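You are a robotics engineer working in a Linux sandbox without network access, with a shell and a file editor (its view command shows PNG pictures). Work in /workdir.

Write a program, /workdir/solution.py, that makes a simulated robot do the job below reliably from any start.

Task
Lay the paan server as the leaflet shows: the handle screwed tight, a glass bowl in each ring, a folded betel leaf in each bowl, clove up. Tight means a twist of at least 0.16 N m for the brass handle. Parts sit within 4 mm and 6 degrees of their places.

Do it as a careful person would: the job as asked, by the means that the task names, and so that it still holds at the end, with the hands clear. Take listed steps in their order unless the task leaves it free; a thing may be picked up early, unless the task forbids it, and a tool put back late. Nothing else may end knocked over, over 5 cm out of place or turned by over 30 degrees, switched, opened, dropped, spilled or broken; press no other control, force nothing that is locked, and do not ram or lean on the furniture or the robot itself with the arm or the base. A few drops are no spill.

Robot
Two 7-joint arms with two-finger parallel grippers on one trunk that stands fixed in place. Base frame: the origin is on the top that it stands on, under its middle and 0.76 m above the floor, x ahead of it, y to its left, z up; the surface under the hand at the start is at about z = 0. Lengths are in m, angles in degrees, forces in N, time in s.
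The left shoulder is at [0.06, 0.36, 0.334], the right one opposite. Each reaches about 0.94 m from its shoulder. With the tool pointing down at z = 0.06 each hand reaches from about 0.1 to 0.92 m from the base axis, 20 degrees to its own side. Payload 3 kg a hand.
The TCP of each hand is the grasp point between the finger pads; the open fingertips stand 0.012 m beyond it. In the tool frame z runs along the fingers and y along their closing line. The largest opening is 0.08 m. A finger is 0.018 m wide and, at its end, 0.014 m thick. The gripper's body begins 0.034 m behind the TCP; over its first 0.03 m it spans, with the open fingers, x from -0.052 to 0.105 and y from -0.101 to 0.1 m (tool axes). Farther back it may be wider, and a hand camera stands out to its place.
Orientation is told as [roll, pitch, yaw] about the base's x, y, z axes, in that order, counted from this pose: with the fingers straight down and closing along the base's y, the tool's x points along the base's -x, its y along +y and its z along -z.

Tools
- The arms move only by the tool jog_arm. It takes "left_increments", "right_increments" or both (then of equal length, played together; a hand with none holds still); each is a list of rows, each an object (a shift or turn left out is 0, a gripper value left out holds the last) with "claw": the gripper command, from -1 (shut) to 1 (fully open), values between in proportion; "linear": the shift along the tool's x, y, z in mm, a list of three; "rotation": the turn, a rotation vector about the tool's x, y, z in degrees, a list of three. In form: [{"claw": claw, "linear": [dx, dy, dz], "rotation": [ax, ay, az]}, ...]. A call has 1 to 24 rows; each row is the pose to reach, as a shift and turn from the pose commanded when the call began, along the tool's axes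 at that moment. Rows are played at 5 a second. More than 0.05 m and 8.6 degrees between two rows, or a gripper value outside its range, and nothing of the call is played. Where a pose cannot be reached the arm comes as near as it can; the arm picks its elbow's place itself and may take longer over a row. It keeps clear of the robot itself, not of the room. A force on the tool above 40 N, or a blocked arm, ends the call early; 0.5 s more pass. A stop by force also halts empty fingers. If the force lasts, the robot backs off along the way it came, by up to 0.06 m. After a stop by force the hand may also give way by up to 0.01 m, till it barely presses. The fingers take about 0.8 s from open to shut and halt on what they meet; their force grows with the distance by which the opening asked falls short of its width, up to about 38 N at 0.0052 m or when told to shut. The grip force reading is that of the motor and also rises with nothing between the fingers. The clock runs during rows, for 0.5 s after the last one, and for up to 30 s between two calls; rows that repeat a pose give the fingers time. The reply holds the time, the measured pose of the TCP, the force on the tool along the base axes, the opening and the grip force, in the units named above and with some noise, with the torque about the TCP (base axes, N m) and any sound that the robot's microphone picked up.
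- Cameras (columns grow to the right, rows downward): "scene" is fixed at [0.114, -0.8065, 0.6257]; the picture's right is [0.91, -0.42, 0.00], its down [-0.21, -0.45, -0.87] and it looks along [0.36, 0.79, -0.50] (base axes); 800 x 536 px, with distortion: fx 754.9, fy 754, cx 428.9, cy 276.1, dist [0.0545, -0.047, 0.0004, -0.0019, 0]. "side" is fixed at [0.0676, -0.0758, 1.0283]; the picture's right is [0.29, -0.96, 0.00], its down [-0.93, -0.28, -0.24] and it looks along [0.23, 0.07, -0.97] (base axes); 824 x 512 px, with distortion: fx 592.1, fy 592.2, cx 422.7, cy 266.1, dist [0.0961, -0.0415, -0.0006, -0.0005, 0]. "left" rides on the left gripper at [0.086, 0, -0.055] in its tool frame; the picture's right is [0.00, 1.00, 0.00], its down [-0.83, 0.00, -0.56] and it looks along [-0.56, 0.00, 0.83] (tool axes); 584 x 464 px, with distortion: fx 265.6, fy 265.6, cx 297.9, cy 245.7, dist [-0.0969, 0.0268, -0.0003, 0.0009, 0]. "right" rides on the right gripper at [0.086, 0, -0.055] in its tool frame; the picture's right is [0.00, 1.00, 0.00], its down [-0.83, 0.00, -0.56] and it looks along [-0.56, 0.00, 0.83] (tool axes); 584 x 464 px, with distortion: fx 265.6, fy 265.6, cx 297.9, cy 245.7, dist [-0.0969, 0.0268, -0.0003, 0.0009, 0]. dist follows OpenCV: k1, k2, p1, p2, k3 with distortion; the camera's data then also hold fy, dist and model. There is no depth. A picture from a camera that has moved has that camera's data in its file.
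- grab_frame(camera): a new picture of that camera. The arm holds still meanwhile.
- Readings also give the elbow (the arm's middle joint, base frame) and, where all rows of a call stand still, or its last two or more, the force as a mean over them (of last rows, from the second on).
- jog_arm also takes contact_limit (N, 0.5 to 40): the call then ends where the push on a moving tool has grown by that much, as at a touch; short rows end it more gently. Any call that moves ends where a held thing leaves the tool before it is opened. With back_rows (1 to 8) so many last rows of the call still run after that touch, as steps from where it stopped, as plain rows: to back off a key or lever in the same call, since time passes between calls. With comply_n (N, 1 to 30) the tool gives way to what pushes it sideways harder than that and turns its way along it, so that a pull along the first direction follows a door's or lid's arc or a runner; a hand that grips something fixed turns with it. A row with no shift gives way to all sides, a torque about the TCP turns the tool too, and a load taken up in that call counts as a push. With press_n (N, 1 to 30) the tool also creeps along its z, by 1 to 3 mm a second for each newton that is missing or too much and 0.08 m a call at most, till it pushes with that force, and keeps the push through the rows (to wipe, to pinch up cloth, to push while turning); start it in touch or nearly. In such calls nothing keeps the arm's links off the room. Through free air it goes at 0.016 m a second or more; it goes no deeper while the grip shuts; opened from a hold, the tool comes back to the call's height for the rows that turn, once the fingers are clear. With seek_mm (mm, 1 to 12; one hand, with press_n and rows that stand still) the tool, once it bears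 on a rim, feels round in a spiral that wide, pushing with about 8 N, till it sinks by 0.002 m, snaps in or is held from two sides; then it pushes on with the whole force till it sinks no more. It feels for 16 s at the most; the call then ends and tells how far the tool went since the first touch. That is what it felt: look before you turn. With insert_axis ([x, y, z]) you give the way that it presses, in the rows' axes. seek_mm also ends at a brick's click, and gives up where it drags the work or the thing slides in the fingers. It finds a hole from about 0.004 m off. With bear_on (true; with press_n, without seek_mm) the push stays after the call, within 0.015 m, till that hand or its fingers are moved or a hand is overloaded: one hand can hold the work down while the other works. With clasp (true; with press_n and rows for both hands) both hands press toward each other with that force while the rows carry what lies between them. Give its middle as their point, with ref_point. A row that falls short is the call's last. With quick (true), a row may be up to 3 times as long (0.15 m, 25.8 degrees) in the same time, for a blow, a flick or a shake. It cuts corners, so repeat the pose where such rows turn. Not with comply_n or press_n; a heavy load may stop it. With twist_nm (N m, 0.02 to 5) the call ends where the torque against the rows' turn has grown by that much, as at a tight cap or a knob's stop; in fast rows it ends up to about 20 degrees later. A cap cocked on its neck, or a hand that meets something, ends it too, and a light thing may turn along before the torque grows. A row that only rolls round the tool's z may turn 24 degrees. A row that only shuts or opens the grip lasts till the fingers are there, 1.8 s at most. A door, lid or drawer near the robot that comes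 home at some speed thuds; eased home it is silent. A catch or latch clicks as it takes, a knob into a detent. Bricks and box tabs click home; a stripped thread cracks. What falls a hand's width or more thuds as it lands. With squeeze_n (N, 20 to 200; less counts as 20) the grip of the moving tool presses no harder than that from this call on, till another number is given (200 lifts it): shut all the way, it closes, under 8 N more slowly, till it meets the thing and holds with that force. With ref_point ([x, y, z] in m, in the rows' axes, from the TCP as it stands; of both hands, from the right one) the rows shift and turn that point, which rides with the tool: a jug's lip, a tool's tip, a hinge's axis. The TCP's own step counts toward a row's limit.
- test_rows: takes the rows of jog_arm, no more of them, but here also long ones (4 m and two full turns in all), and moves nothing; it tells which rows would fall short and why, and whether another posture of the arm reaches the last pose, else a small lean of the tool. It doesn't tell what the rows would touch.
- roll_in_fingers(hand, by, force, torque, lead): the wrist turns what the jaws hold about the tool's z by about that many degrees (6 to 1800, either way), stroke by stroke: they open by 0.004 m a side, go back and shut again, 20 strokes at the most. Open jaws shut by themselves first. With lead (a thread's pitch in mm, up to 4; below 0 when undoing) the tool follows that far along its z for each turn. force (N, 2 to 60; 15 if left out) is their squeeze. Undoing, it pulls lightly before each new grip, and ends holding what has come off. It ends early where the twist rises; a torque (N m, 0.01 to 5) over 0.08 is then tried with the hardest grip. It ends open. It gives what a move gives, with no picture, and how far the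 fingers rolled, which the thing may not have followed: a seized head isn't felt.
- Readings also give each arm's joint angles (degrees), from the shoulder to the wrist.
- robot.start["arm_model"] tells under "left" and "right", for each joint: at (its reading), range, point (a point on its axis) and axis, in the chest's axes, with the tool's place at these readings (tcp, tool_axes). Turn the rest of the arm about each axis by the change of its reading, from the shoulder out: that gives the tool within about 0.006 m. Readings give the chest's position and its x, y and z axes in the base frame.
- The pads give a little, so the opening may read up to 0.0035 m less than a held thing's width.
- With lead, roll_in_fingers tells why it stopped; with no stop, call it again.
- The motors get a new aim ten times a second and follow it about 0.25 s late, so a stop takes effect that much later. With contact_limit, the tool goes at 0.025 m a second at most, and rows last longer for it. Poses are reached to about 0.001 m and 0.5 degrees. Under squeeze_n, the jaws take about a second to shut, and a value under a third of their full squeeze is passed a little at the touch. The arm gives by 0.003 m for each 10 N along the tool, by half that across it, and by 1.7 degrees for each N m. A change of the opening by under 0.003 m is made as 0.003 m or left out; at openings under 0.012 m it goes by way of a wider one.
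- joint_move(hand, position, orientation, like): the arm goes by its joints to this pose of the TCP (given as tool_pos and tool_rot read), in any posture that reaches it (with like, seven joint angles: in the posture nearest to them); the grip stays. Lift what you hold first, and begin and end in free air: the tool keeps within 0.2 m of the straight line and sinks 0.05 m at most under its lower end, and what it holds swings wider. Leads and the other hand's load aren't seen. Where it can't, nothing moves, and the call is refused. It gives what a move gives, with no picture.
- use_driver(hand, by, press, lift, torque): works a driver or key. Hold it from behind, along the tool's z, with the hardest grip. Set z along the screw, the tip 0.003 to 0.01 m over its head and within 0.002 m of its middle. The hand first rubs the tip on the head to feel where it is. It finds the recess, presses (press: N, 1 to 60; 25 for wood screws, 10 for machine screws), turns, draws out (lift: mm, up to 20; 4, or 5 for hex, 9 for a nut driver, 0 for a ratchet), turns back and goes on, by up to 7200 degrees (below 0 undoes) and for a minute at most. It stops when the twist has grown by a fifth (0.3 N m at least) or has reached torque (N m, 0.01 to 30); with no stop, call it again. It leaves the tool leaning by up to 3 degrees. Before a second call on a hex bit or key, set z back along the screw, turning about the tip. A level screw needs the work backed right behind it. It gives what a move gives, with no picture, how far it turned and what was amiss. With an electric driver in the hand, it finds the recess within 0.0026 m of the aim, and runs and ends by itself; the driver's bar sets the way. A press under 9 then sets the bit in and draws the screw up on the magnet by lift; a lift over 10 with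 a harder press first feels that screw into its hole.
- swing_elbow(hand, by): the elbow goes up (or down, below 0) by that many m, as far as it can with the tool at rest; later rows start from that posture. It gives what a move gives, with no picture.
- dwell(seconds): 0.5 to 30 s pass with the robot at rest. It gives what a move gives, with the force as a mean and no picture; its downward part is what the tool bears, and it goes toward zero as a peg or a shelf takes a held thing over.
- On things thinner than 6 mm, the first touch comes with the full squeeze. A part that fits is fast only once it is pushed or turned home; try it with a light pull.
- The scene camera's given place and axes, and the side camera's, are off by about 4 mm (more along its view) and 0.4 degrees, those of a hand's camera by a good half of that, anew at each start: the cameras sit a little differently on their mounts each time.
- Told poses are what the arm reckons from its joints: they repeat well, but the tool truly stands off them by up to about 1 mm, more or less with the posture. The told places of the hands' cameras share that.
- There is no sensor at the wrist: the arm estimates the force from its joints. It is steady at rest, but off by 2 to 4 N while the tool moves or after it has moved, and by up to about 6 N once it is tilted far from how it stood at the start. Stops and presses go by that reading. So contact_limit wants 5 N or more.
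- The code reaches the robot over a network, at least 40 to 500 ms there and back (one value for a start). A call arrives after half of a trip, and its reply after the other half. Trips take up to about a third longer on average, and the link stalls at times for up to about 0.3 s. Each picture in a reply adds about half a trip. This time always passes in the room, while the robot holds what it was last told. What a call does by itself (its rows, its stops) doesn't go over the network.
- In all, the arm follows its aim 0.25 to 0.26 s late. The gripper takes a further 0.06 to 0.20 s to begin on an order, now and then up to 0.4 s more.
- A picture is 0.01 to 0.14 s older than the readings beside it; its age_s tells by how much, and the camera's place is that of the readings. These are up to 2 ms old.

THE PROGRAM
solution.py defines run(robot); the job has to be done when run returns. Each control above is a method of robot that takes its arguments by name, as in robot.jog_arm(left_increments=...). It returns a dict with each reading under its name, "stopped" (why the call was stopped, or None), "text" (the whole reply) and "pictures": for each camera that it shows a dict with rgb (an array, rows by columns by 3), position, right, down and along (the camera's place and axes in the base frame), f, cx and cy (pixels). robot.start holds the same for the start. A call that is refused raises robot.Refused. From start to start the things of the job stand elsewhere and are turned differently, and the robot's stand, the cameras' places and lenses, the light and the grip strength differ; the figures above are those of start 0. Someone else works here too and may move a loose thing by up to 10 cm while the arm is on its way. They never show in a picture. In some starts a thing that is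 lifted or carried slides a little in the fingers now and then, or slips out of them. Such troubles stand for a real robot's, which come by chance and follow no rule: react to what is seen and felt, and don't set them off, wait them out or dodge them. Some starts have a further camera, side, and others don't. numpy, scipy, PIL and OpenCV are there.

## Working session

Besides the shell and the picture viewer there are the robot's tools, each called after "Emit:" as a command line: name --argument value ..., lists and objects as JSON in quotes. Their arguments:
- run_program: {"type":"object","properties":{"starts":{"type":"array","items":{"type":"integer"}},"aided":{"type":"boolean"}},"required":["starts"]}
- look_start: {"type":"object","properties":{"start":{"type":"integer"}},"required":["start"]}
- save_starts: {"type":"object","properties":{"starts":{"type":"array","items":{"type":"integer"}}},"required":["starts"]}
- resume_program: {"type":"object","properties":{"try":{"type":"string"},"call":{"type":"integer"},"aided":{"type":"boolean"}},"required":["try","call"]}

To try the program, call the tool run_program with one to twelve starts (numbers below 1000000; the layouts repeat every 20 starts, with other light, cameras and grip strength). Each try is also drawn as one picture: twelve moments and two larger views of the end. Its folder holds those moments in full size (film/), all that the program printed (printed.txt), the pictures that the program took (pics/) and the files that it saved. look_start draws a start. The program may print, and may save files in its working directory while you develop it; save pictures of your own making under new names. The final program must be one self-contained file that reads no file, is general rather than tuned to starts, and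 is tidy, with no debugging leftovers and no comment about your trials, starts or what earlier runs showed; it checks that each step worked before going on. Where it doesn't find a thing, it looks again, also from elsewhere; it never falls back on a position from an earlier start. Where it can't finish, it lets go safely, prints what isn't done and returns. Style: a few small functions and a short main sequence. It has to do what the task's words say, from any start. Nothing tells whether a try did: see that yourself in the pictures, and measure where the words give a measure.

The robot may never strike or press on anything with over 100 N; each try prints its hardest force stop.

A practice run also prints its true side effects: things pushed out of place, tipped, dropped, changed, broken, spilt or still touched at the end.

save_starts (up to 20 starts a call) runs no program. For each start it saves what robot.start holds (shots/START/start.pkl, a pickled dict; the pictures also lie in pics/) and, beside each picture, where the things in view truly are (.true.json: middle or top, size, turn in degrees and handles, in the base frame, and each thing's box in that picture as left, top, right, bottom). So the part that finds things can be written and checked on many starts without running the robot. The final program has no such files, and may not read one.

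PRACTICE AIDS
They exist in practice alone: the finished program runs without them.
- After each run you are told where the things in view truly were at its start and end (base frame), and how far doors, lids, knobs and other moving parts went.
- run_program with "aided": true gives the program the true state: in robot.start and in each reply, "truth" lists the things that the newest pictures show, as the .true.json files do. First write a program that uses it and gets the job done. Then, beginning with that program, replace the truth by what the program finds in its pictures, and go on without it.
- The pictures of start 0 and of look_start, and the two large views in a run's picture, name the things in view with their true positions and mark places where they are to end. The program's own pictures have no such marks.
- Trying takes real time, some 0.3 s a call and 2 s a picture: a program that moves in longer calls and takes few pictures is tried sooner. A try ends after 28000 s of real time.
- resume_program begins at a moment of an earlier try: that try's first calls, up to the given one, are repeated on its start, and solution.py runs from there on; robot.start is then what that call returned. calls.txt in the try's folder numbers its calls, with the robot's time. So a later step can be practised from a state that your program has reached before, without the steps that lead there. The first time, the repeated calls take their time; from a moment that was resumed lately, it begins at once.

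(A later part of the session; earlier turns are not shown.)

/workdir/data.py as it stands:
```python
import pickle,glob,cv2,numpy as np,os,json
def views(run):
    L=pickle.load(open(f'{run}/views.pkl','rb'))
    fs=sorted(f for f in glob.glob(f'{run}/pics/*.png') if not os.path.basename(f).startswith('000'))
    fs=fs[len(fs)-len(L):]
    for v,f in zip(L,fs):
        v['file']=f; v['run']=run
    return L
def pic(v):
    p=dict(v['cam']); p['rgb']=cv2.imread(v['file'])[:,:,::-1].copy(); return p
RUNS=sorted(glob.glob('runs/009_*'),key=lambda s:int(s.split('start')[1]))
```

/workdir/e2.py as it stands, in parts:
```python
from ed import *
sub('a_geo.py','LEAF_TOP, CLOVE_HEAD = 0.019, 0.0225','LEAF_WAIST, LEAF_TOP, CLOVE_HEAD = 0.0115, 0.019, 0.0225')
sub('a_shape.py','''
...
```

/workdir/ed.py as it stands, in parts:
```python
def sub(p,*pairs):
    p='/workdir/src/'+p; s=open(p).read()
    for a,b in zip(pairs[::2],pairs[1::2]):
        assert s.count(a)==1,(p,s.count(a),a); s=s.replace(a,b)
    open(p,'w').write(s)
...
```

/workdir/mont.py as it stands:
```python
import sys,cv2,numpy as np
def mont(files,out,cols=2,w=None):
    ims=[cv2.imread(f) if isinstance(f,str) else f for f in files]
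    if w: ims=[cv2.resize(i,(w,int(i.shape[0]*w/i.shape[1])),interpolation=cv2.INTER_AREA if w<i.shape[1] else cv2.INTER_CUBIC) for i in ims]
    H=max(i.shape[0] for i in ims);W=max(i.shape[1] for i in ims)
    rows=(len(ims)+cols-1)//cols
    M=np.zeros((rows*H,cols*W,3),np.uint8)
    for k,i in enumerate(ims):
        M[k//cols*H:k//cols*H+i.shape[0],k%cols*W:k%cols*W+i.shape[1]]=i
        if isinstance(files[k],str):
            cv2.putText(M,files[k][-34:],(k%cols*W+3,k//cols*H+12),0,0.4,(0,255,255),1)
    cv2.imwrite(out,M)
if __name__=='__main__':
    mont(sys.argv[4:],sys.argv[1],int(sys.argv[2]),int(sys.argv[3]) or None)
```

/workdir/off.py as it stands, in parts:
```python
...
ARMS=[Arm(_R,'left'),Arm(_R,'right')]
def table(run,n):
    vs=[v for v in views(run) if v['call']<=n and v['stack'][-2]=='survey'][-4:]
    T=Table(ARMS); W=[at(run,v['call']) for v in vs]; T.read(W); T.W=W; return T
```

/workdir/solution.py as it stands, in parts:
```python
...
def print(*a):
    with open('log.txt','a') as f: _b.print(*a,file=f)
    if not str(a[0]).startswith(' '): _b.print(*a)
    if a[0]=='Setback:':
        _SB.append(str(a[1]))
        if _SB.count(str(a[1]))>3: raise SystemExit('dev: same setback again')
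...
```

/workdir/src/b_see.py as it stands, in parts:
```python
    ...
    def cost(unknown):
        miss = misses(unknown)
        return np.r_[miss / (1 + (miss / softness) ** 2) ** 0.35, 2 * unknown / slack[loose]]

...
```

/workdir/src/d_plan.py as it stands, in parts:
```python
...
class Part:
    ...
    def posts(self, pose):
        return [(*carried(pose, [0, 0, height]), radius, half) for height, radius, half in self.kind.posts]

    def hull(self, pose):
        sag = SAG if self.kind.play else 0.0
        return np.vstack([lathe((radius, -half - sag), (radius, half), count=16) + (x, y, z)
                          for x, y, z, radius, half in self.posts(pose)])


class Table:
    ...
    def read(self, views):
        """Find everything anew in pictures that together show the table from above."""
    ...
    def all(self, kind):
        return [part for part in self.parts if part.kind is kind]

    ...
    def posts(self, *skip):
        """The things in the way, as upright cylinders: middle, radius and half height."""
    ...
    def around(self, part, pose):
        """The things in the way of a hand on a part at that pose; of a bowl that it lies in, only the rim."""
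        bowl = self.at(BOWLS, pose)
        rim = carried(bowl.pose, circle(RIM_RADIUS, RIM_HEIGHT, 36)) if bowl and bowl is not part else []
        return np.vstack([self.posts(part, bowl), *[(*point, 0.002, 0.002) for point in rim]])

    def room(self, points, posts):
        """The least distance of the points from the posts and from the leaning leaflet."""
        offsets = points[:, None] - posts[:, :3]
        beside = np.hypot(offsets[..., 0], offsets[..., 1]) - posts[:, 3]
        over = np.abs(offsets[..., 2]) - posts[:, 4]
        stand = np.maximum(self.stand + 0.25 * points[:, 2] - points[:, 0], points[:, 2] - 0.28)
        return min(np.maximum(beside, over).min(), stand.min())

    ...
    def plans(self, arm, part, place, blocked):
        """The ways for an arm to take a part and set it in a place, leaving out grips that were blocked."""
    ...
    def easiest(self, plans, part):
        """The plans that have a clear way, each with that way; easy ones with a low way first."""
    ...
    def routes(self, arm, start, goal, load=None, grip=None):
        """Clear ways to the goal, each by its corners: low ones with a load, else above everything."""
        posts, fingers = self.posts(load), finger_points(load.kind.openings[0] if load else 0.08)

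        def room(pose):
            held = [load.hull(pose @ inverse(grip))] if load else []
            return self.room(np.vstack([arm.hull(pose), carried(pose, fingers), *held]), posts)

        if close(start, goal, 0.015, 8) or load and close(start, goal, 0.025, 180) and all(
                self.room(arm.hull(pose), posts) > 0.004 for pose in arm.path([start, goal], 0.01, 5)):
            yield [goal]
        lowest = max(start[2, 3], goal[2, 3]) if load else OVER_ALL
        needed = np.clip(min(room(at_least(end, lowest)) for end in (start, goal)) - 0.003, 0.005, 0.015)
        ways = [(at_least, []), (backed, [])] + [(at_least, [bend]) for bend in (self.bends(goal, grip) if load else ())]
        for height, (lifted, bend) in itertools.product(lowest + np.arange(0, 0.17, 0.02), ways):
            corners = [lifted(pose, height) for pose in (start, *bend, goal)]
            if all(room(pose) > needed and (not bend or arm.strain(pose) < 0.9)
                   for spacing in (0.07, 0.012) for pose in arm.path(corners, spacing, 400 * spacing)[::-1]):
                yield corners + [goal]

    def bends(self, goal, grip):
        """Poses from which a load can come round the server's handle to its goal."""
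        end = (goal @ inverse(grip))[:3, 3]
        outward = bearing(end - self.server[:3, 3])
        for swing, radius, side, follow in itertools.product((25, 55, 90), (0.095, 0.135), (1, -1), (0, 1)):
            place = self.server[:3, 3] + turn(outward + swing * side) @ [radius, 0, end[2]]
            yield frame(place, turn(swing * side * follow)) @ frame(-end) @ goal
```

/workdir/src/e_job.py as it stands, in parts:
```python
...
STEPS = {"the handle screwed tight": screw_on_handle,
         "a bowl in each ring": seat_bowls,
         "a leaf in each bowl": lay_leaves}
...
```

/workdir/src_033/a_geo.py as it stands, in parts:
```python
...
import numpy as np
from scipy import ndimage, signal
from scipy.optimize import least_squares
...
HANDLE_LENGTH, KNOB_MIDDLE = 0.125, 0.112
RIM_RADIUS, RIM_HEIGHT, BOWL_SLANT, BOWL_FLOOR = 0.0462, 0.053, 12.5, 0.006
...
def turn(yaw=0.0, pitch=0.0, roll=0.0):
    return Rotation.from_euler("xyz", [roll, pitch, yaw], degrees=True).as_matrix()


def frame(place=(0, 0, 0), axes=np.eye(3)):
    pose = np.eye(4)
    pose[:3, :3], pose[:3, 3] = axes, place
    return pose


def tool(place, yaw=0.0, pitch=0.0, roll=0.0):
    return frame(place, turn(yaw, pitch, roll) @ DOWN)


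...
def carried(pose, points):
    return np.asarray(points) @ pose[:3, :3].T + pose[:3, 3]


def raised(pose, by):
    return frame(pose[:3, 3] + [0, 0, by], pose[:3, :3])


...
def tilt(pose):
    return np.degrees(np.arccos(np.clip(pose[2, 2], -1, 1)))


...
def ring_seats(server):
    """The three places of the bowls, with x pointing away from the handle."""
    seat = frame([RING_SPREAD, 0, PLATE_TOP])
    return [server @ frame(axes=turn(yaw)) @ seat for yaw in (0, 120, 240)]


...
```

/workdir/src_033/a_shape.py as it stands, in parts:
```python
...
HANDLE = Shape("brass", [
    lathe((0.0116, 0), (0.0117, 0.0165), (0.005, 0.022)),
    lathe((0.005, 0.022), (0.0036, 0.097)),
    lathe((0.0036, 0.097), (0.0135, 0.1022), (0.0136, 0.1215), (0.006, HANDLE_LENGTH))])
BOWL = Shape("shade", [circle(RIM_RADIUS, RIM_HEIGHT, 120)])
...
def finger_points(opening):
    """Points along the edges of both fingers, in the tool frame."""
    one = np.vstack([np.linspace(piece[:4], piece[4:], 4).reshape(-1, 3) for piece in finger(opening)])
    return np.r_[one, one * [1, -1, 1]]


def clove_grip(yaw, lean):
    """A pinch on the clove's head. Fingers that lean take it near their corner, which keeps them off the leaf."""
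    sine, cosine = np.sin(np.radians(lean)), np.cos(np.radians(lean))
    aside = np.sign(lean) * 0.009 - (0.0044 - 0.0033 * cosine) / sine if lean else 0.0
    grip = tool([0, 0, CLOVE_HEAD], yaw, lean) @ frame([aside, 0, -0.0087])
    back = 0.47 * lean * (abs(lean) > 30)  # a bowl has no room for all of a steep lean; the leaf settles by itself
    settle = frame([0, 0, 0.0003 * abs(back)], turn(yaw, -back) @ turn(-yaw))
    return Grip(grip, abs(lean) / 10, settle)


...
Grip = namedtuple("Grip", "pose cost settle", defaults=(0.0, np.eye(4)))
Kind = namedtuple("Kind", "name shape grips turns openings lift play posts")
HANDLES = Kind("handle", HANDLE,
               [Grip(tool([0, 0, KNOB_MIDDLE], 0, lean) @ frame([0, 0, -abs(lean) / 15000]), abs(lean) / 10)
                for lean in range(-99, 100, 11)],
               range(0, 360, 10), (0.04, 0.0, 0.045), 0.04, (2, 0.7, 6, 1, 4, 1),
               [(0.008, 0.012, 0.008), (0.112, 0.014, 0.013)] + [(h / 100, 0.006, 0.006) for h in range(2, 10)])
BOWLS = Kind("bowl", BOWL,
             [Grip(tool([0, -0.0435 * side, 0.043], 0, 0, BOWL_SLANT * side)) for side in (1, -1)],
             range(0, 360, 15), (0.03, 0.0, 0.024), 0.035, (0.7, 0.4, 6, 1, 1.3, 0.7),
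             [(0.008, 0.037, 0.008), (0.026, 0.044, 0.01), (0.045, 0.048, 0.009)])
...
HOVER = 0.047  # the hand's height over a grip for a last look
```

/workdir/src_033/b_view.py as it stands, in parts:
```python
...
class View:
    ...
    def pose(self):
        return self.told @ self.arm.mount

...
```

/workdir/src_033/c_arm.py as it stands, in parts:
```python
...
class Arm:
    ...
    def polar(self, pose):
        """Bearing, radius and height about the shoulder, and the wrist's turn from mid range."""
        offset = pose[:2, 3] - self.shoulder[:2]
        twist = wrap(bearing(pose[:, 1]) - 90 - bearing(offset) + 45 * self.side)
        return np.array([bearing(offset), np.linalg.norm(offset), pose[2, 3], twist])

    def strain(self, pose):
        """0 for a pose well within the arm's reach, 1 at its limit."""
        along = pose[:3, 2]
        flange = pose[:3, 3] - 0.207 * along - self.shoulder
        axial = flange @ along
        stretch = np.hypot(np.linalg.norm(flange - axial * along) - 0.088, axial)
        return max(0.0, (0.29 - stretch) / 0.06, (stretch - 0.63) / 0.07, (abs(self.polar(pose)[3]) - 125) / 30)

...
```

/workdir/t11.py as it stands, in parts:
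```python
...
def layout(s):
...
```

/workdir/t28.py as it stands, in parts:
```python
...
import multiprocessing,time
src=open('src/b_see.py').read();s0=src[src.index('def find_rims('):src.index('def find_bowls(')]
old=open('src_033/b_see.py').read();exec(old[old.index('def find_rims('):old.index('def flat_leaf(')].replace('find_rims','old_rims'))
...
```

```bash
cd /workdir && grep -v "test:" runs/035_start112/log.txt | sed -n '/clove 1[5-9][0-9]/,$p' | grep -v "find_bowls\|0.00885 ->" | cut -c1-200 | head -70; grep survey runs/035_start119/log.txt
```

```text
 clove 177 True yaw 109.2 leaf [ 266 -120    8] t0.0 f0.97
 fit 182 grasp l 1 m1.00 leaf [ 266 -120    8] t0.0
 fit 182 grasp l 3 m0.99 leaf [ 266 -120    8] t0.0
 fit 182 grasp l 1 m1.00 leaf [ 266 -120    8] t0.0
 grip 185 l 0.00485 -> 0.0045 0.0 [ 0.2656 -0.1212  0.039 ] [0.0, 0.1, -80.9] [0.8, -0.5, 0.9]
 dwelt 186 0.0045 0.0
 grip 188 l 0.0048306 -> 0.0043 0.2 [ 0.2656 -0.1212  0.039 ] [0.0, 0.1, -80.9] [0.9, -0.4, 1.0]
 dwelt 189 0.0043 0.0
 grip 191 l 0.0048112 -> 0.0047 0.1 [ 0.2656 -0.1211  0.0393] [0.0, 0.1, -80.9] [-0.9, -1.0, -0.4]
 dwelt 192 0.0047 0.0
 grip 194 l 0.0047918 -> 0.0045 0.1 [ 0.2656 -0.1211  0.0393] [0.0, 0.1, -80.9] [-0.9, -0.9, -0.4]
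 dwelt 195 0.0045 0.0
 grip 197 l 0.0047724 -> 0.0045 0.0 [ 0.2656 -0.1211  0.0392] [0.0, 0.1, -80.9] [-0.8, -1.0, -0.6]
 dwelt 198 0.0045 0.2
 grip 200 l 0.004753 -> 0.004 0.1 [ 0.2656 -0.1211  0.0391] [0.0, 0.1, -80.9] [-0.8, -0.9, -0.5]
 dwelt 201 0.004 0.1
 grip 203 l 0.0047336 -> 0.0055 0.0 [ 0.2656 -0.1212  0.039 ] [0.0, 0.1, -80.9] [-0.8, -0.9, -0.4]
 dwelt 204 0.0055 0.1
 grip 206 l 0.0047142 -> 0.004 0.0 [ 0.2656 -0.1211  0.0398] [0.0, 0.1, -80.9] [-1.4, -1.2, -0.8]
 dwelt 207 0.004 0.0
 grip 209 l 0.0046948 -> 0.0045 0.0 [ 0.2656 -0.1211  0.0397] [0.0, 0.1, -80.9] [-1.3, -1.2, -0.9]
 dwelt 210 0.0045 0.0
 grip 212 l 0.0046754 -> 0.004 0.0 [ 0.2656 -0.1211  0.0396] [0.0, 0.1, -80.9] [-1.2, -1.2, -0.9]
 dwelt 213 0.004 0.0
 grip 215 l 0.0046559999999999995 -> 0.0043 0.0 [ 0.2656 -0.1211  0.0395] [0.0, 0.1, -80.9] [-1.2, -1.2, -0.8]
 dwelt 216 0.0043 0.0
 grip 218 l 0.0046366 -> 0.0045 0.0 [ 0.2656 -0.1212  0.0395] [0.0, 0.1, -80.9] [-1.2, -1.2, -1.0]
 dwelt 219 0.0045 0.1
 grip 221 l 0.0046172 -> 0.004 0.2 [ 0.2656 -0.1212  0.0393] [0.0, 0.1, -80.9] [-1.2, -1.2, -0.9]
 dwelt 222 0.004 0.0
 grip 224 l 0.0045978 -> 0.004 0.1 [ 0.2656 -0.1212  0.0393] [0.0, 0.1, -80.9] [-1.3, -1.2, -1.0]
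 dwelt 225 0.004 0.0
 grip 227 l 0.0045784 -> 0.0053 0.0 [ 0.2655 -0.1211  0.0393] [0.0, 0.1, -80.9] [-1.2, -1.3, -1.0]
 dwelt 228 0.0053 0.1
 grip 230 l 0.004559 -> 0.0045 0.1 [ 0.2655 -0.1211  0.0392] [0.0, 0.1, -80.9] [-1.1, -1.2, -1.0]
 dwelt 231 0.0045 0.0
 green 233 1379.0 0.21 leaf [ 266 -121   39] t0.0
Setback: the leaf is not in the fingers
 survey 250 9.5s stand 0.551 cups 3 [('h', 322, 55, 18, 0), ('l', 236, -144, 8, 0), ('l', 351, -137, 8, 0), ('l', 289, 106, 22, 0), ('b', 385, 54, 15, 0), ('b', 290, -2, 16, 0), ('b', 289, 109, 17, 0)
 fit 256 check_server r 2 m0.69 server [321  55   0] t0.0
 fit 256 seat_bowls r 2 m0.89 bowl [385  54  16] t0.0
 fit 256 seat_bowls r 2 m0.97 bowl [290  -2  16] t0.0
 fit 256 seat_bowls r 2 m0.90 bowl [289 109  17] t0.0
 clove 268 True yaw 108.4 leaf [ 235 -144    8] t0.0 f0.97
 fit 273 grasp l 1 m1.00 leaf [ 235 -145    8] t0.0
 fit 273 grasp l 3 m1.00 leaf [ 235 -144    8] t0.0
 fit 273 grasp l 1 m1.00 leaf [ 235 -144    8] t0.0
 grip 276 l 0.00485 -> 0.0053 0.8 [ 0.236  -0.1444  0.0388] [-0.2, -0.2, -81.6] [-0.7, -0.6, -2.6]
 dwelt 277 0.0053 0.7
 grip 279 l 0.0048306 -> 0.005 1.5 [ 0.236  -0.1444  0.0387] [-0.2, -0.2, -81.6] [-0.7, -0.8, -2.8]
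 dwelt 280 0.005 1.2
 grip 282 l 0.0048112 -> 0.005 2.6 [ 0.236  -0.1443  0.0385] [-0.2, -0.2, -81.6] [-0.7, -0.8, -2.6]
 dwelt 283 0.0047 2.1
 green 285 1172.0 0.83 leaf [ 235 -144   37] t0.3
 green 289 2893.0 0.82 leaf [385  54  80] t0.4
 fit 289 check_server l 1 m0.45 server [321  55   0] t0.0
 grip 293 l 0.013 -> 0.0127 0.1 [0.3846 0.0548 0.0527] [-0.1, -0.3, -39.1] [1.0, -0.2, -0.9]
 clove 302 True yaw 105.3 leaf [ 351 -137    8] t0.0 f0.97
 fit 307 grasp l 1 m1.00 leaf [ 351 -137    8] t0.0
 fit 307 grasp l 3 m1.00 leaf [ 351 -137    8] t0.0
 fit 307 grasp l 1 m1.00 leaf [ 351 -137    8] t0.0
 grip 310 l 0.00485 -> 0.0053 0.0 [ 0.3508 -0.1374  0.0392] [0.1, 0.0, -124.6] [-0.3, 0.5, -1.7]
 dwelt 311 0.0053 0.1
 grip 313 l 0.0048306 -> 0.005 1.7 [ 0.3508 -0.1374  0.0391] [0.1, 0.0, -124.6] [-0.2, 0.4, -1.8]
 dwelt 314 0.005 0.8
 grip 316 l 0.0048112 -> 0.005 2.4 [ 0.3508 -0.1374  0.039 ] [0.1, 0.0, -124.6] [-0.2, 0.4, -1.8]
 dwelt 317 0.0047 2.2
 green 319 2432.0 0.89 leaf [ 351 -137   38] t0.1
 green 323 3689.0 0.84 leaf [290  -1  80] t0.4
 fit 323 check_server l 1 m0.33 server [321  55   0] t0.0
 survey 39 10.3s stand 0.548 cups 3 [('h', 466, -79, 9, 0), ('l', 316, -50, 8, 0), ('l', 212, -122, 8, 0), ('l', 409, -67, 8, 0), ('b', 237, 300, 10, 0), ('b', 484, 265, 9, 0), ('b', 354, 300, 10, 0)]
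 survey 173 9.2s stand 0.548 cups 3 [('h', 305, 105, 20, 0), ('l', 316, -50, 8, 0), ('l', 257, -74, 8, 0), ('l', 409, -67, 8, 0), ('b', 273, 162, 17, 0), ('b', 273, 49, 17, 0), ('b', 367, 105, 17, 0)]
```

```bash
cd /workdir && for f in runs/02[0-9]_*/log.txt runs/030_*/log.txt runs/031_*/log.txt runs/035_*/log.txt; do d=$(dirname $f); grep -q "^def _throw\|_THROW\|DROPS" $d/solution.py && continue; grep -v "test:" $f | grep -B2 "is not in the fingers" | grep -v "^--\|dwelt\| grip " | cut -c1-190 | sed "s|^|${d#runs/} |"; done | head -90; cat src/throw.py; grep -h -o "sound[^']*'" runs/035_*/log.txt runs/031_*/log.txt | sort | uniq -c
```

```text
023_start30  green 223 942.0 0.02 leaf [309 -21  38] t0.4 err [-0.4 -0.5 30.9] T0 y0.2
023_start30 Setback: the leaf is not in the fingers
023_start52  green 194 886.0 0.95 leaf [ 266 -122   38] t0.3 err [ 0.6 -0.9  0.8] T0 y0.4
023_start52  green 198 2409.0 0.00 leaf [383  56  81] t0.1 err [ 92.3 -55.2  60.4] T0 y0.4
023_start52 Setback: the leaf is not in the fingers
025_start68  green 230 1993.0 0.91 leaf [ 400 -268   38] t0.0 err [-0.4  1.7 -0.2] T0 y1.5
025_start68  green 234 3287.0 0.00 leaf [ 274 -100   81] t0.4 err [   0.7 -107.1   60. ] T0 y0.9
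025_start68 Setback: the leaf is not in the fingers
025_start69  green 165 1234.0 0.93 leaf [ 238 -144   38] t0.1 err [-0.9 -0.4  0.9] T0 y0.1
025_start69  green 170 2776.0 0.00 leaf [274 109  80] t0.2 err [ 50.9 200.3  72.3] T0 y-62.9
025_start69 Setback: the leaf is not in the fingers
028_start60   dropped handle 57 [ 0.359 -0.038  0.2  ]
028_start60 Setback: the handle is not in the fingers
028_start64   dropped handle 56 [ 0.354 -0.032  0.2  ]
028_start64 Setback: the handle is not in the fingers
028_start68   dropped handle 56 [ 0.342 -0.072  0.2  ]
028_start68 Setback: the handle is not in the fingers
028_start71   dropped handle 56 [0.397 0.07  0.2  ]
028_start71 Setback: the handle is not in the fingers
030_start80   dropped leaf 164 [ 0.207 -0.022  0.161]
030_start80  green 168 2529.0 0.00 leaf [272  59  80] t0.2 err [192.3   5.2  83.2] T140 y-60.8
030_start80 Setback: the leaf is not in the fingers
030_start80   dropped leaf 337 [ 0.409 -0.062  0.162]
030_start80  green 341 2699.0 0.00 leaf [368   4  80] t0.1 err [ 96.1 -56.7  59.9] T0 y0.1
030_start80 Setback: the leaf is not in the fingers
030_start82   dropped leaf 234 [ 0.128 -0.052  0.161]
030_start82  green 238 3142.0 0.00 leaf [223  61  80] t0.3 err [128.7 170.4  83.3] T140 y41.9
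030_start82 Setback: the leaf is not in the fingers
030_start82   dropped leaf 390 [ 0.323 -0.027  0.162]
030_start82  green 394 2423.0 0.21 leaf [318   7  80] t0.2 err [-2.3  6.7 62.4] T140 y-5.5
030_start82 Setback: the leaf is not in the fingers
030_start88   dropped leaf 177 [ 0.262 -0.113  0.161]
030_start88  green 181 3580.0 0.00 leaf [273  10  80] t0.2 err [  4.8 108.1  62.4] T140 y-44.5
030_start88 Setback: the leaf is not in the fingers
030_start88   dropped leaf 308 [ 0.411 -0.236  0.161]
030_start88  green 312 2726.0 0.00 leaf [368 -46  80] t0.2 err [ 95.4 -55.5  59.5] T0 y-0.4
030_start88 Setback: the leaf is not in the fingers
030_start91   dropped leaf 164 [0.238 0.098 0.161]
030_start91  green 168 3242.0 0.00 leaf [273 210  80] t0.2 err [  3.3 107.6  62.3] T140 y64.0
030_start91 Setback: the leaf is not in the fingers
030_start91   dropped leaf 274 [0.367 0.062 0.16 ]
030_start91  green 278 3263.0 0.00 leaf [369 154  80] t0.1 err [ 96.5 -55.2  59.5] T0 y-0.9
030_start91 Setback: the leaf is not in the fingers
030_start93   dropped leaf 165 [ 0.199 -0.149  0.248]
030_start93  green 170 3989.0 0.06 leaf [223  61  87] t26.1 err [116.6 124.8  84. ] T140 y29.9
030_start93 Setback: the leaf is not in the fingers
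030_start93   dropped leaf 334 [0.364 0.027 0.162]
030_start93  green 338 3318.0 0.00 leaf [318   3  81] t0.5 err [ 95.2 -57.4  60. ] T0 y0.1
030_start93 Setback: the leaf is not in the fingers
030_start96   dropped leaf 170 [0.216 0.169 0.161]
030_start96  green 174 3279.0 0.00 leaf [282 201  80] t0.3 err [55.7 45.1 64.8] T0 y-47.8
030_start96 Setback: the leaf is not in the fingers
030_start96    call 347 t 705.5 ['stops so far: 2, the hardest at 40 N']
030_start96  green 348 3372.0 0.02 leaf [378 148  81] t0.1 err [ 94.9 -53.7  60.5] T0 y0.8
030_start96 Setback: the leaf is not in the fingers
030_start99   dropped leaf 173 [ 0.211 -0.054  0.167]
030_start99  green 177 1079.0 0.00 leaf [272 159  85] t15.6 err [134.1 128.4  89.4] T140 y-45.3
030_start99 Setback: the leaf is not in the fingers
030_start99   dropped leaf 354 [0.41  0.049 0.162]
030_start99  green 358 3360.0 0.15 leaf [367 103  80] t0.2 err [ 94.1 -56.8  59.7] T0 y-0.3
030_start99 Setback: the leaf is not in the fingers
035_start112  green 233 1379.0 0.21 leaf [ 266 -121   39] t0.0
035_start112 Setback: the leaf is not in the fingers
035_start116    stop 49 stopped in row 5 (right hand): the held thing left rows 5 from [0.4705, -0.0389, 0.1208] [-0.2, -1.0, 0.0] to [0.4695, -0.0388, 0.1504] [0.5, -0.7, 0.1] 0.0 31.3
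035_start116 Setback: the right hand did not get there (stopped in row 5 (right hand): the held thing left the tool; the commanded pose is now the measured one)
035_start116 Setback: the handle is not in the fingers

# ---- dev only: let things fall to test the recovery
_bring=Worker.bring;_N={}
def _br(s,place):
    p=s.load;k=p.kind.name;a=s.arm
    if p.lift>0.01 and p.kind is not AWKWARD_LEAVES and _N.get(k,0)<len(_DROP.get(k,())):
        _N[k]=_N.get(k,0)+1
        if _DROP[k][_N[k]-1]:
            rg=np.random.default_rng(int(abs(a.pose[:3].sum())*1e7)+_SPY.n)
            way=s.way_to(raised(place,p.lift)@p.grip,tries=10);st=a.path([a.pose,*way],0.01)
            i=int(rg.uniform(0.2,0.9)*len(st));a.jog(st[:i+1])
            if k=='leaf':
                d=turn(rg.uniform(0,360))@[0.03,0,0];P=a.pose.copy()
                Q=[raised(P,0.02),frame(P[:3,3]+[0,0,0.05]+d*.5,turn(0,*rg.uniform(-17,17,2))@P[:3,:3])]
                if s.table.room(a.hull(Q[1]),s.table.posts(p))>0.01:
                    r=a.rows([Q[0],Q[1],Q[1]],0.02);a.call('jog_arm',quick=True,**r)
                else: a.grip(0.02)
                a.grip(0.0045)
            else: a.jog(st[i+1:i+8] or [a.pose],a.opening+0.008);a.jog([raised(a.pose,0.02),raised(a.pose,0.04)]);a.grip(0)
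            print('  dropped',k,_SPY.n,a.pose[:3,3].round(3))
    return _bring(s,place)
Worker.bring=_brgrep: runs/031_*/log.txt: No such file or directory
grep: runs/031_*/log.txt: No such file or directory
```

```bash
cd /workdir && sh build.sh && (python3 -m pyflakes solution.py 2>&1 | head); awk 'length>120{print FILENAME": "FNR": "length}' src/a_*.py src/b_*.py src/c_arm.py src/d_plan.py src/e_job.py; python3 - <<'E'
import re,ast
s=open('solution.py').read()
t=ast.parse(s)
names=set()
for n in ast.walk(t):
    if isinstance(n,(ast.FunctionDef,ast.ClassDef)): names.add(n.name)
for n in t.body:
    if isinstance(n,ast.Assign):
        for x in ast.walk(n):
            if isinstance(x,ast.Name) and isinstance(x.ctx,ast.Store): names.add(x.id)
    if isinstance(n,(ast.Import,ast.ImportFrom)):
        for a in n.names: names.add(a.asname or a.name)
print([n for n in names if len(re.findall(r'\b'+n+r'\b',s))<2])
E
```

```text
1350 ../solution.py
python3.13: No module named pyflakes
src/d_plan.py: 146: 121
['signal']
```

```bash
cd /workdir && grep -v "test:\|find_bowls" runs/034_start10/log.txt | cut -c1-260 | tail -22; grep "test:" runs/034_start10/log.txt | tail -12 | cut -c1-200
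```

```text
 fit 166 grasp l 1 m0.70 bowl [473 349   9] t0.1 err [-0.4 -1.1  0.7] T0
 fit 166 grasp l 5 m0.88 bowl [472 349   9] t0.7 err [-0.9 -1.   1.2] T0
 fit 166 grasp l 1 m0.74 bowl [472 349   9] t0.5 err [-1.  -0.9  1.2] T0
 grip 169 l 0.0 -> 0.0045 27.9 [0.4727 0.3929 0.0524] [-13.0, 0.6, -0.1] [1.3, 2.6, 3.0]
 fit 172 held l 1 m0.76 bowl [473 350  40] t1.8 err [ 0.1 -0.3  3.1] T1
 grip 177 l 0 -> 0.0 20.4 [0.4104 0.22   0.1325] [-13.3, 2.1, -25.3] [1.3, 3.4, -3.6]
  dropped bowl 177 [0.41  0.22  0.132]
Setback: the bowl is not in the fingers
 survey 197 8.0s stand 0.554 cups 3 [('h', 306, 154, 20, 1), ('l', 309, -20, 8, 0), ('l', 199, -77, 8, 0), ('l', 192, -5, 6, 36), ('b', 439, 243, 1, 0), ('b', 223, 268, 7, 14), ('b', 272, 98, 18, 0)]
 fit 202 grasp r 1 m0.78 bowl [439 245   2] t1.0 err [-0.6  0.1  2. ] T0
 fit 202 grasp r 5 m0.87 bowl [439 244   2] t1.0 err [-0.8  0.   1.6] T0
 fit 202 grasp r 1 m0.72 bowl [439 245   2] t1.2 err [-0.7  0.1  1.8] T0
 grip 205 r 0.0 -> 0.0035 28.2 [0.461  0.2066 0.0441] [13.7, 0.0, 29.9] [0.7, -0.8, -0.3]
 fit 208 held r 1 m0.71 bowl [440 244  31] t1.5 err [1.1 0.4 0.9] T1
 fit 212 held r 1 m0.65 bowl [369 156  54] t3.3 err [2.2 0.7 3.7] T1
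 fit 212 check_server r 1 m0.48 server [305 155   0] t0.0 err [ 0.2 -0.   0. ] T0
   stop 215 stopped in row 10 (right hand): the force on the t rows 11 from [0.3893, 0.117, 0.0922] [-0.2, -0.1, -1.8] to [0.3894, 0.118, 0.0614] [0.5, -0.3, -1.1] 0.0035 28.1
 grip 216 r 0.024 -> 0.0246 0.1 [0.3885 0.1176 0.0618] [13.1, 4.6, 31.5] [0.1, 0.3, 0.5]
 fit 218 move_bowl r 1 m0.59 bowl [366 155  16] t0.0 err [ 1.5  2.  -1.1] T3
Setback: neither hand can get the bowl to its place
 survey 235 8.4s stand 0.554 cups 3 [('h', 304, 154, 19, 0), ('l', 200, -77, 8, 0), ('l', 309, -20, 8, 0), ('l', 191, -5, 4, 35), ('b', 226, 268, 9, 16), ('b', 365, 153, 18, 0), ('b', 272, 98, 16, 0)]
Setback: neither hand can get the bowl to its place
```

```bash
cd /workdir && cat > t30.py <<'E'
from off import *
T=table('runs/034_start10',235)
b=[p for p in T.all(BOWLS) if tilt(p.pose)>5][0]
print(b.pose)
for arm in ARMS:
    here=T.around(b,b.pose)
    for g in BOWLS.grips:
        for yaw in BOWLS.turns:
            one=b.pose@frame(axes=turn(yaw))@g.pose
            poses=[one,raised(one,HOVER)]
            hand=np.vstack([arm.hull(p) for p in poses]);fing=np.vstack([carried(p,finger_points(0.03)) for p in poses])
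            c=T.cost(arm,poses,0.03,here)
            if c<np.inf: print(arm.hand,yaw,'%.2f'%c,'strain %.2f'%arm.strain(one),'tw %.0f'%arm.polar(one)[3],'room %.3f %.3f'%(T.room(hand,here),T.room(fing,here)))
    for seat in ring_seats(T.server):
        P=T.plans(arm,b,seat,[]);print(arm.hand,seat[:2,3],len(P),len(list(itertools.islice(T.easiest(P,b),3))))
E
OMP_NUM_THREADS=1 timeout 500 python3 t30.py
```

```text
[[ 0.96  0.   -0.27  0.23]
 [ 0.01  1.    0.03  0.27]
 [ 0.27 -0.03  0.96  0.01]
 [ 0.    0.    0.    1.  ]]
left [0.37 0.15] 0 0
left [0.27 0.21] 0 0
left [0.27 0.1 ] 0 0
right 60 3.23 strain 0.00 tw -57 room 0.004 0.015
right 345 4.78 strain 0.25 tw -132 room 0.002 0.011
right 165 4.66 strain 0.00 tw 48 room 0.002 0.011
right 240 3.23 strain 0.00 tw 123 room 0.004 0.015
right [0.37 0.15] 20 0
right [0.27 0.21] 12 2
right [0.27 0.1 ] 20 0
```

```bash
cd /workdir && cat t11.py; grep -h "test:" runs/034_start10/log.txt | wc -l; grep "survey" runs/034_start22/log.txt | tail -2 | cut -c1-300; grep -B3 -A12 "has moved" runs/034_start8/log.txt | grep -v find_bowls | cut -c1-300
```

```text
from off import *
import time,multiprocessing
def layout(s):
    T={}
    for f in glob.glob(f'shots/{s}/**/*.true.json',recursive=True):
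        d=json.load(open(f));d=d if isinstance(d,list) else d.get('things',d)
        for t in d:
            if 'yaw' in t: T[t['name'],tuple(t['centre'])]=t
    seen=[]
    if os.path.exists(f'runs/009_start{s}'):
        V=views(f'runs/009_start{s}')
        for v in V[:2]:
            for t in v['truth']:
                if 'yaw' in t and not any(k[0]==t['name'] and np.linalg.norm(np.subtract(k[1],t['centre']))<0.01 for k in T): T[t['name'],tuple(t['centre'])]=t
        loadcal(); seen=[f.pose for f in find_leaves([mk(v) for v in V[:2]],(0.3,0),0.4) if f.match>0.7]
    T=list(T.values());g=lambda n:[t for t in T if n in t['name']]
    tb=Table(ARMS);tb.server=frame(g('paan server')[0]['centre'][:2]+[0]);tb.stand=g('leaflet')[0]['centre'][0]-0.096 if g('leaflet') else tb.server[0,3]+.243
    tb.cups=[tb.server@frame([x,y,0]) for x,y in((.11,-.39),(.165,-.31),(.075,-.305))]
    H=Part(HANDLES,frame(g('brass handle')[0]['centre'][:2]+[.008]))
    B=[Part(BOWLS,frame(t['centre'][:2]+[.008])) for t in g('glass serving bowl')]
    L=[Part(LEAVES,frame(t['centre'],turn(t['yaw']))@frame([-.004,0,-.012])) for t in g('folded betel')][:3]
    for l in L:
        for p in seen:
            if apart(p,l.pose)<0.015 and tilt(p)>15: l.pose=p
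    return tb,H,B,L
def one(a):
    s,seed=a;tb,H,B,L=layout(s);o=f'{s}: ';t0=time.time();tb.parts=[H]+B+L
    if seed:
        rg=np.random.default_rng(seed*100+s)
        for p in (B[rg.integers(3)],L[rg.integers(3)],H):
            for _ in range(50):
                q=frame(turn(rg.uniform(0,360))@[rg.uniform(.04,.1),0,0])@p.pose
                if tb.room(p.hull(q),tb.posts(p))>0.005: p.pose=q;break
    B.sort(key=lambda p:p.pose[0,3]);L.sort(key=lambda p:p.pose[0,3])
    def do(p,places):
        for pl in sorted(places,key=lambda q:-abs(q[1,3]-p.pose[1,3])):
            P=next(tb.easiest([x for a in ARMS for x in tb.plans(a,p,pl,[])],p),None)
            if P: break
        places[:]=[q for q in places if q is not pl]
        if not P: r=' NONE%s%s'%(p.kind.name[0],p.pose[:2,3].round(2))
        else:
            (c,a,pick,put,grip),rt=P
            r=' %s%s%.1f/%d/h%d'%(p.kind.name[0],a.hand[0].upper(),c,180.1-tilt(grip),1000*(rt[0]@inverse(grip))[2,3])
        p.pose=pl;return r
    o+=do(H,[raised(tb.server,0.019)]);S=ring_seats(tb.server)
    for b in B: o+=do(b,S)
    S=[raised(x@LEAF_PLACE,.025) for x in ring_seats(tb.server)]
    for b in L: o+=do(b,S)
    if not seed and s%4==0:
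        for l in L: tb.parts.remove(l)
        for x in ring_seats(tb.server): q=Part(LEAVES,x@LEAF_PLACE@nudge([4,2,0,0,0,12]));q.lift=.005;o+=do(q,[x@LEAF_PLACE])
    return o+' %.0fs'%(time.time()-t0)
if __name__=='__main__':
    with multiprocessing.Pool(min(os.cpu_count(),8)) as P:
        for o in P.imap(one,[(s,int(sys.argv[1])) for s in range(20)]): print(o,flush=True)
0
 survey 217 11.2s stand 0.499 cups 3 [('h', 256, 5, 19, 0), ('l', 335, -220, 8, 0), ('l', 355, -153, 8, 0), ('l', 180, -164, 8, 0), ('b', 317, 6, 16, 0), ('b', 224, -51, 16, 0)]
 survey 233 11.7s stand 0.499 cups 3 [('h', 256, 4, 19, 0), ('l', 355, -153, 8, 0), ('l', 180, -164, 8, 0), ('l', 335, -220, 8, 0), ('b', 224, -51, 16, 0), ('b', 317, 6, 16, 0)]
 survey 166 9.6s stand 0.547 cups 3 [('h', 304, -45, 19, 0), ('l', 248, -265, 8, 0), ('l', 272, -202, 8, 0), ('l', 398, -269, 8, 0), ('b', 471, 148, 10, 0), ('b', 273, -99, 18, 0), ('b', 379, 89, 9, 16)]
 fit 172 grasp r 1 m0.75 bowl [385  92  12] t18.7 err [4.7 4.  6.9] T16
Setback: the bowl has moved
 survey 193 8.9s stand 0.547 cups 2 [('h', 305, -44, 19, 1), ('l', 248, -264, 8, 0), ('l', 397, -269, 8, 0), ('l', 272, -202, 8, 0), ('b', 471, 148, 12, 0), ('b', 272, -100, 18, 0), ('b', 378, 89, 9, 16)]
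 fit 198 grasp l 1 m0.95 bowl [378  87   6] t14.7 err [-0.9  0.3  1.6] T16
 fit 198 grasp l 5 m0.80 bowl [377  89   8] t15.6 err [-1.3  1.3  3. ] T16
 fit 198 grasp l 1 m0.92 bowl [377  88   8] t15.4 err [-1.4  1.2  2.8] T16
```

```bash
cd /workdir && python3 - <<'E'
from ed import *
sub('a_geo.py',"from scipy import ndimage, signal","from scipy import ndimage")
sub('d_plan.py',"""        ways = [(at_least, []), (backed, [])] + [(at_least, [bend]) for bend in (self.bends(goal, grip) if load else ())]
""","""        bends = self.bends(goal, grip) if load else ()
        ways = [(at_least, []), (backed, [])] + [(at_least, [bend]) for bend in bends]
""")
s=open('src/c_arm.py').read()
open('src/c_arm.py','w').write('\n\n'+s.lstrip('\n'))
s=open('src/a_shape.py').read()
print(repr(s[:30]),repr(open('src/a_geo.py').read()[-30:]),repr(open('src/b_see.py').read()[-30:]))
E
cat > t31.py <<'E'
from t11 import *
LEAN=BOWLS._replace(grips=[Grip(g.pose@frame(axes=turn(0,lean)),abs(lean)/10) for g in BOWLS.grips for lean in (0,18,-18,36,-36)])
def job(a):
    s,k=a;tb,H,B,L=layout(s);H.pose=raised(tb.server,0.019);B.sort(key=lambda p:p.pose[0,3]);b=B[0];tb.parts=[H]+B+L
    rg=np.random.default_rng(s*100+k);home=b.pose
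    for _ in range(200):
        q=frame(turn(rg.uniform(60,300))@[rg.uniform(.04,.1),0,0])@home
        if tb.room(b.hull(raised(q,0.012)),tb.posts(b))>0.005: b.pose=q;break
    def can(pl):
        for x in pl:
            for P in tb.easiest([y for a in ARMS for y in tb.plans(a,b,x,[])],b):
                a=P[0].arm
                if next(tb.routes(a,a.rest,raised(P[0].pick,HOVER)),None): return '%s%.1f'%(a.hand[0],P[0].cost)
    r=[can(ring_seats(tb.server))]
    if not r[0]:
        b.kind=LEAN;r.append(can(ring_seats(tb.server)))
    return s,b.pose[:2,3].round(3),r
if __name__=='__main__':
    with multiprocessing.Pool(2) as P:
        for o in P.imap(job,[(s,k) for s in range(20) for k in range(2)]): print(o,flush=True)
E
OMP_NUM_THREADS=1 timeout 570 python3 t31.py
```

```text
'\n\n# --------------------------' 'stance * CAMERA_ALONG), axes)\n' 'e=found.pose @ inverse(grip))\n'
(0, array([0.19, 0.17]), ['r0.2'])
(0, array([0.14, 0.2 ]), ['r0.4'])multiprocessing.pool.RemoteTraceback: 
"""
Traceback (most recent call last):
  File "/workdir/t31.py", line 4, in job
    s,k=a;tb,H,B,L=layout(s);H.pose=raised(tb.server,0.019);B.sort(key=lambda p:p.pose[0,3]);b=B[0];tb.parts=[H]+B+L
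                   ~~~~~~^^^
  File "/workdir/t11.py", line 15, in layout
    loadcal(); seen=[f.pose for f in find_leaves([mk(v) for v in V[:2]],(0.3,0),0.4) if f.match>0.7]
                                     ~~~~~~~~~~~^^^^^^^^^^^^^^^^^^^^^^^^^^^^^^^^^^^^
TypeError: find_leaves() missing 1 required positional argument: 'within'
"""

The above exception was the direct cause of the following exception:

Traceback (most recent call last):
  File "/workdir/t31.py", line 20, in <module>
    for o in P.imap(job,[(s,k) for s in range(20) for k in range(2)]): print(o,flush=True)
             ~~~~~~^^^^^^^^^^^^^^^^^^^^^^^^^^^^^^^^^^^^^^^^^^^^^^^^^^
TypeError: find_leaves() missing 1 required positional argument: 'within'
```

```bash
cd /workdir && sed -i 's/find_leaves(\[mk(v) for v in V\[:2\]\],(0.3,0),0.4)/find_leaves([mk(v) for v in V[:2]],frame([9,9,0]),(0.3,0),0.4)/' t11.py && OMP_NUM_THREADS=1 timeout 570 python3 t31.py
```

```text
(0, array([0.19, 0.17]), ['r0.2'])
(0, array([0.14, 0.2 ]), ['r0.4'])
(1, array([0.16, 0.23]), ['r1.8'])
(1, array([0.16, 0.13]), ['r0.2'])
(2, array([0.12, 0.15]), ['r0.2'])
(2, array([0.11, 0.2 ]), ['r0.6'])
(3, array([0.18, 0.25]), ['r0.9'])
(3, array([0.24, 0.34]), ['r0.8'])
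(4, array([0.2 , 0.29]), ['r0.8'])
(4, array([0.14, 0.2 ]), ['r0.5'])
(5, array([0.24, 0.42]), ['r2.2'])
(5, array([0.26, 0.44]), ['r3.0'])
(6, array([0.17, 0.24]), ['r0.7'])
(6, array([0.18, 0.16]), ['r0.1'])
(7, array([0.21, 0.2 ]), ['r0.5'])
(7, array([0.17, 0.15]), ['l1.8'])
(8, array([0.2 , 0.17]), ['r0.6'])
(8, array([0.25, 0.21]), ['r0.1'])
(9, array([0.26, 0.29]), ['r0.6'])
(9, array([0.18, 0.17]), ['r0.4'])
(10, array([0.22, 0.3 ]), ['r0.5'])
(10, array([0.21, 0.44]), [None, 'r4.1'])
(11, array([0.22, 0.4 ]), ['r1.3'])
(11, array([0.24, 0.31]), ['r0.3'])
(12, array([0.19, 0.24]), ['r0.2'])
(12, array([0.19, 0.26]), ['r1.5'])
(13, array([0.2 , 0.15]), ['r0.2'])
(13, array([0.22, 0.28]), ['r0.2'])
(14, array([0.2 , 0.29]), ['r0.6'])
(14, array([0.13, 0.15]), ['r0.2'])
(15, array([0.25, 0.24]), ['r0.2'])
(15, array([0.22, 0.3 ]), ['r0.4'])
(16, array([0.28, 0.43]), ['r1.3'])
(16, array([0.2 , 0.43]), [None, 'r4.2'])
(17, array([0.25, 0.23]), ['r0.2'])
(17, array([0.18, 0.17]), ['r0.2'])
(18, array([0.17, 0.19]), ['r0.2'])
(18, array([0.2 , 0.17]), ['r0.2'])
(19, array([0.22, 0.39]), ['r1.7'])
(19, array([0.19, 0.24]), ['r1.6'])
```

```bash
cd /workdir && python3 - <<'E'
from ed import *
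sub('a_shape.py',"""             [Grip(tool([0, -0.0435 * side, 0.043], 0, 0, BOWL_SLANT * side)) for side in (1, -1)],
""","""             [wall_grip(side, lean) for side in (1, -1) for lean in range(-30, 31, 15)],
""",'''def clove_grip(yaw, lean):''','''def knob_grip(lean):
    """A hold on the handle's knob."""
    return Grip(tool([0, 0, KNOB_MIDDLE], 0, lean) @ frame([0, 0, -abs(lean) / 15000]), abs(lean) / 10)


def wall_grip(side, lean):
    """A hold on a bowl's wall, with the one or the other finger inside."""
    upright = tool([0, -0.0435 * side, 0.043], 0, 0, BOWL_SLANT * side)
    return Grip(upright @ frame(axes=turn(0, lean)), abs(lean) / 5)


def clove_grip(yaw, lean):''','''HANDLES = Kind("handle", HANDLE,
               [Grip(tool([0, 0, KNOB_MIDDLE], 0, lean) @ frame([0, 0, -abs(lean) / 15000]), abs(lean) / 10)
                for lean in range(-99, 100, 11)],
''','''HANDLES = Kind("handle", HANDLE, [knob_grip(lean) for lean in range(-99, 100, 11)],
''','''BOWLS = Kind("bowl", BOWL,
             [wall''','''BOWLS = Kind("bowl", BOWL, [wall''')
E
cat src/d_bowl.py src/d_none.py; cat > src/x6.py <<'E'

BOWLS.grips[:]=[wall_grip(s,l)._replace(cost=0) for s in(1,-1) for l in(-30,30)]
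del STEPS["a leaf in each bowl"]
E
sh build.sh dev.py x6.py
```

```text
_DROP={'bowl':[1,0,1]}
del STEPS["a leaf in each bowl"]
del STEPS["a bowl in each ring"],STEPS["a leaf in each bowl"]
1453 ../solution.py
```

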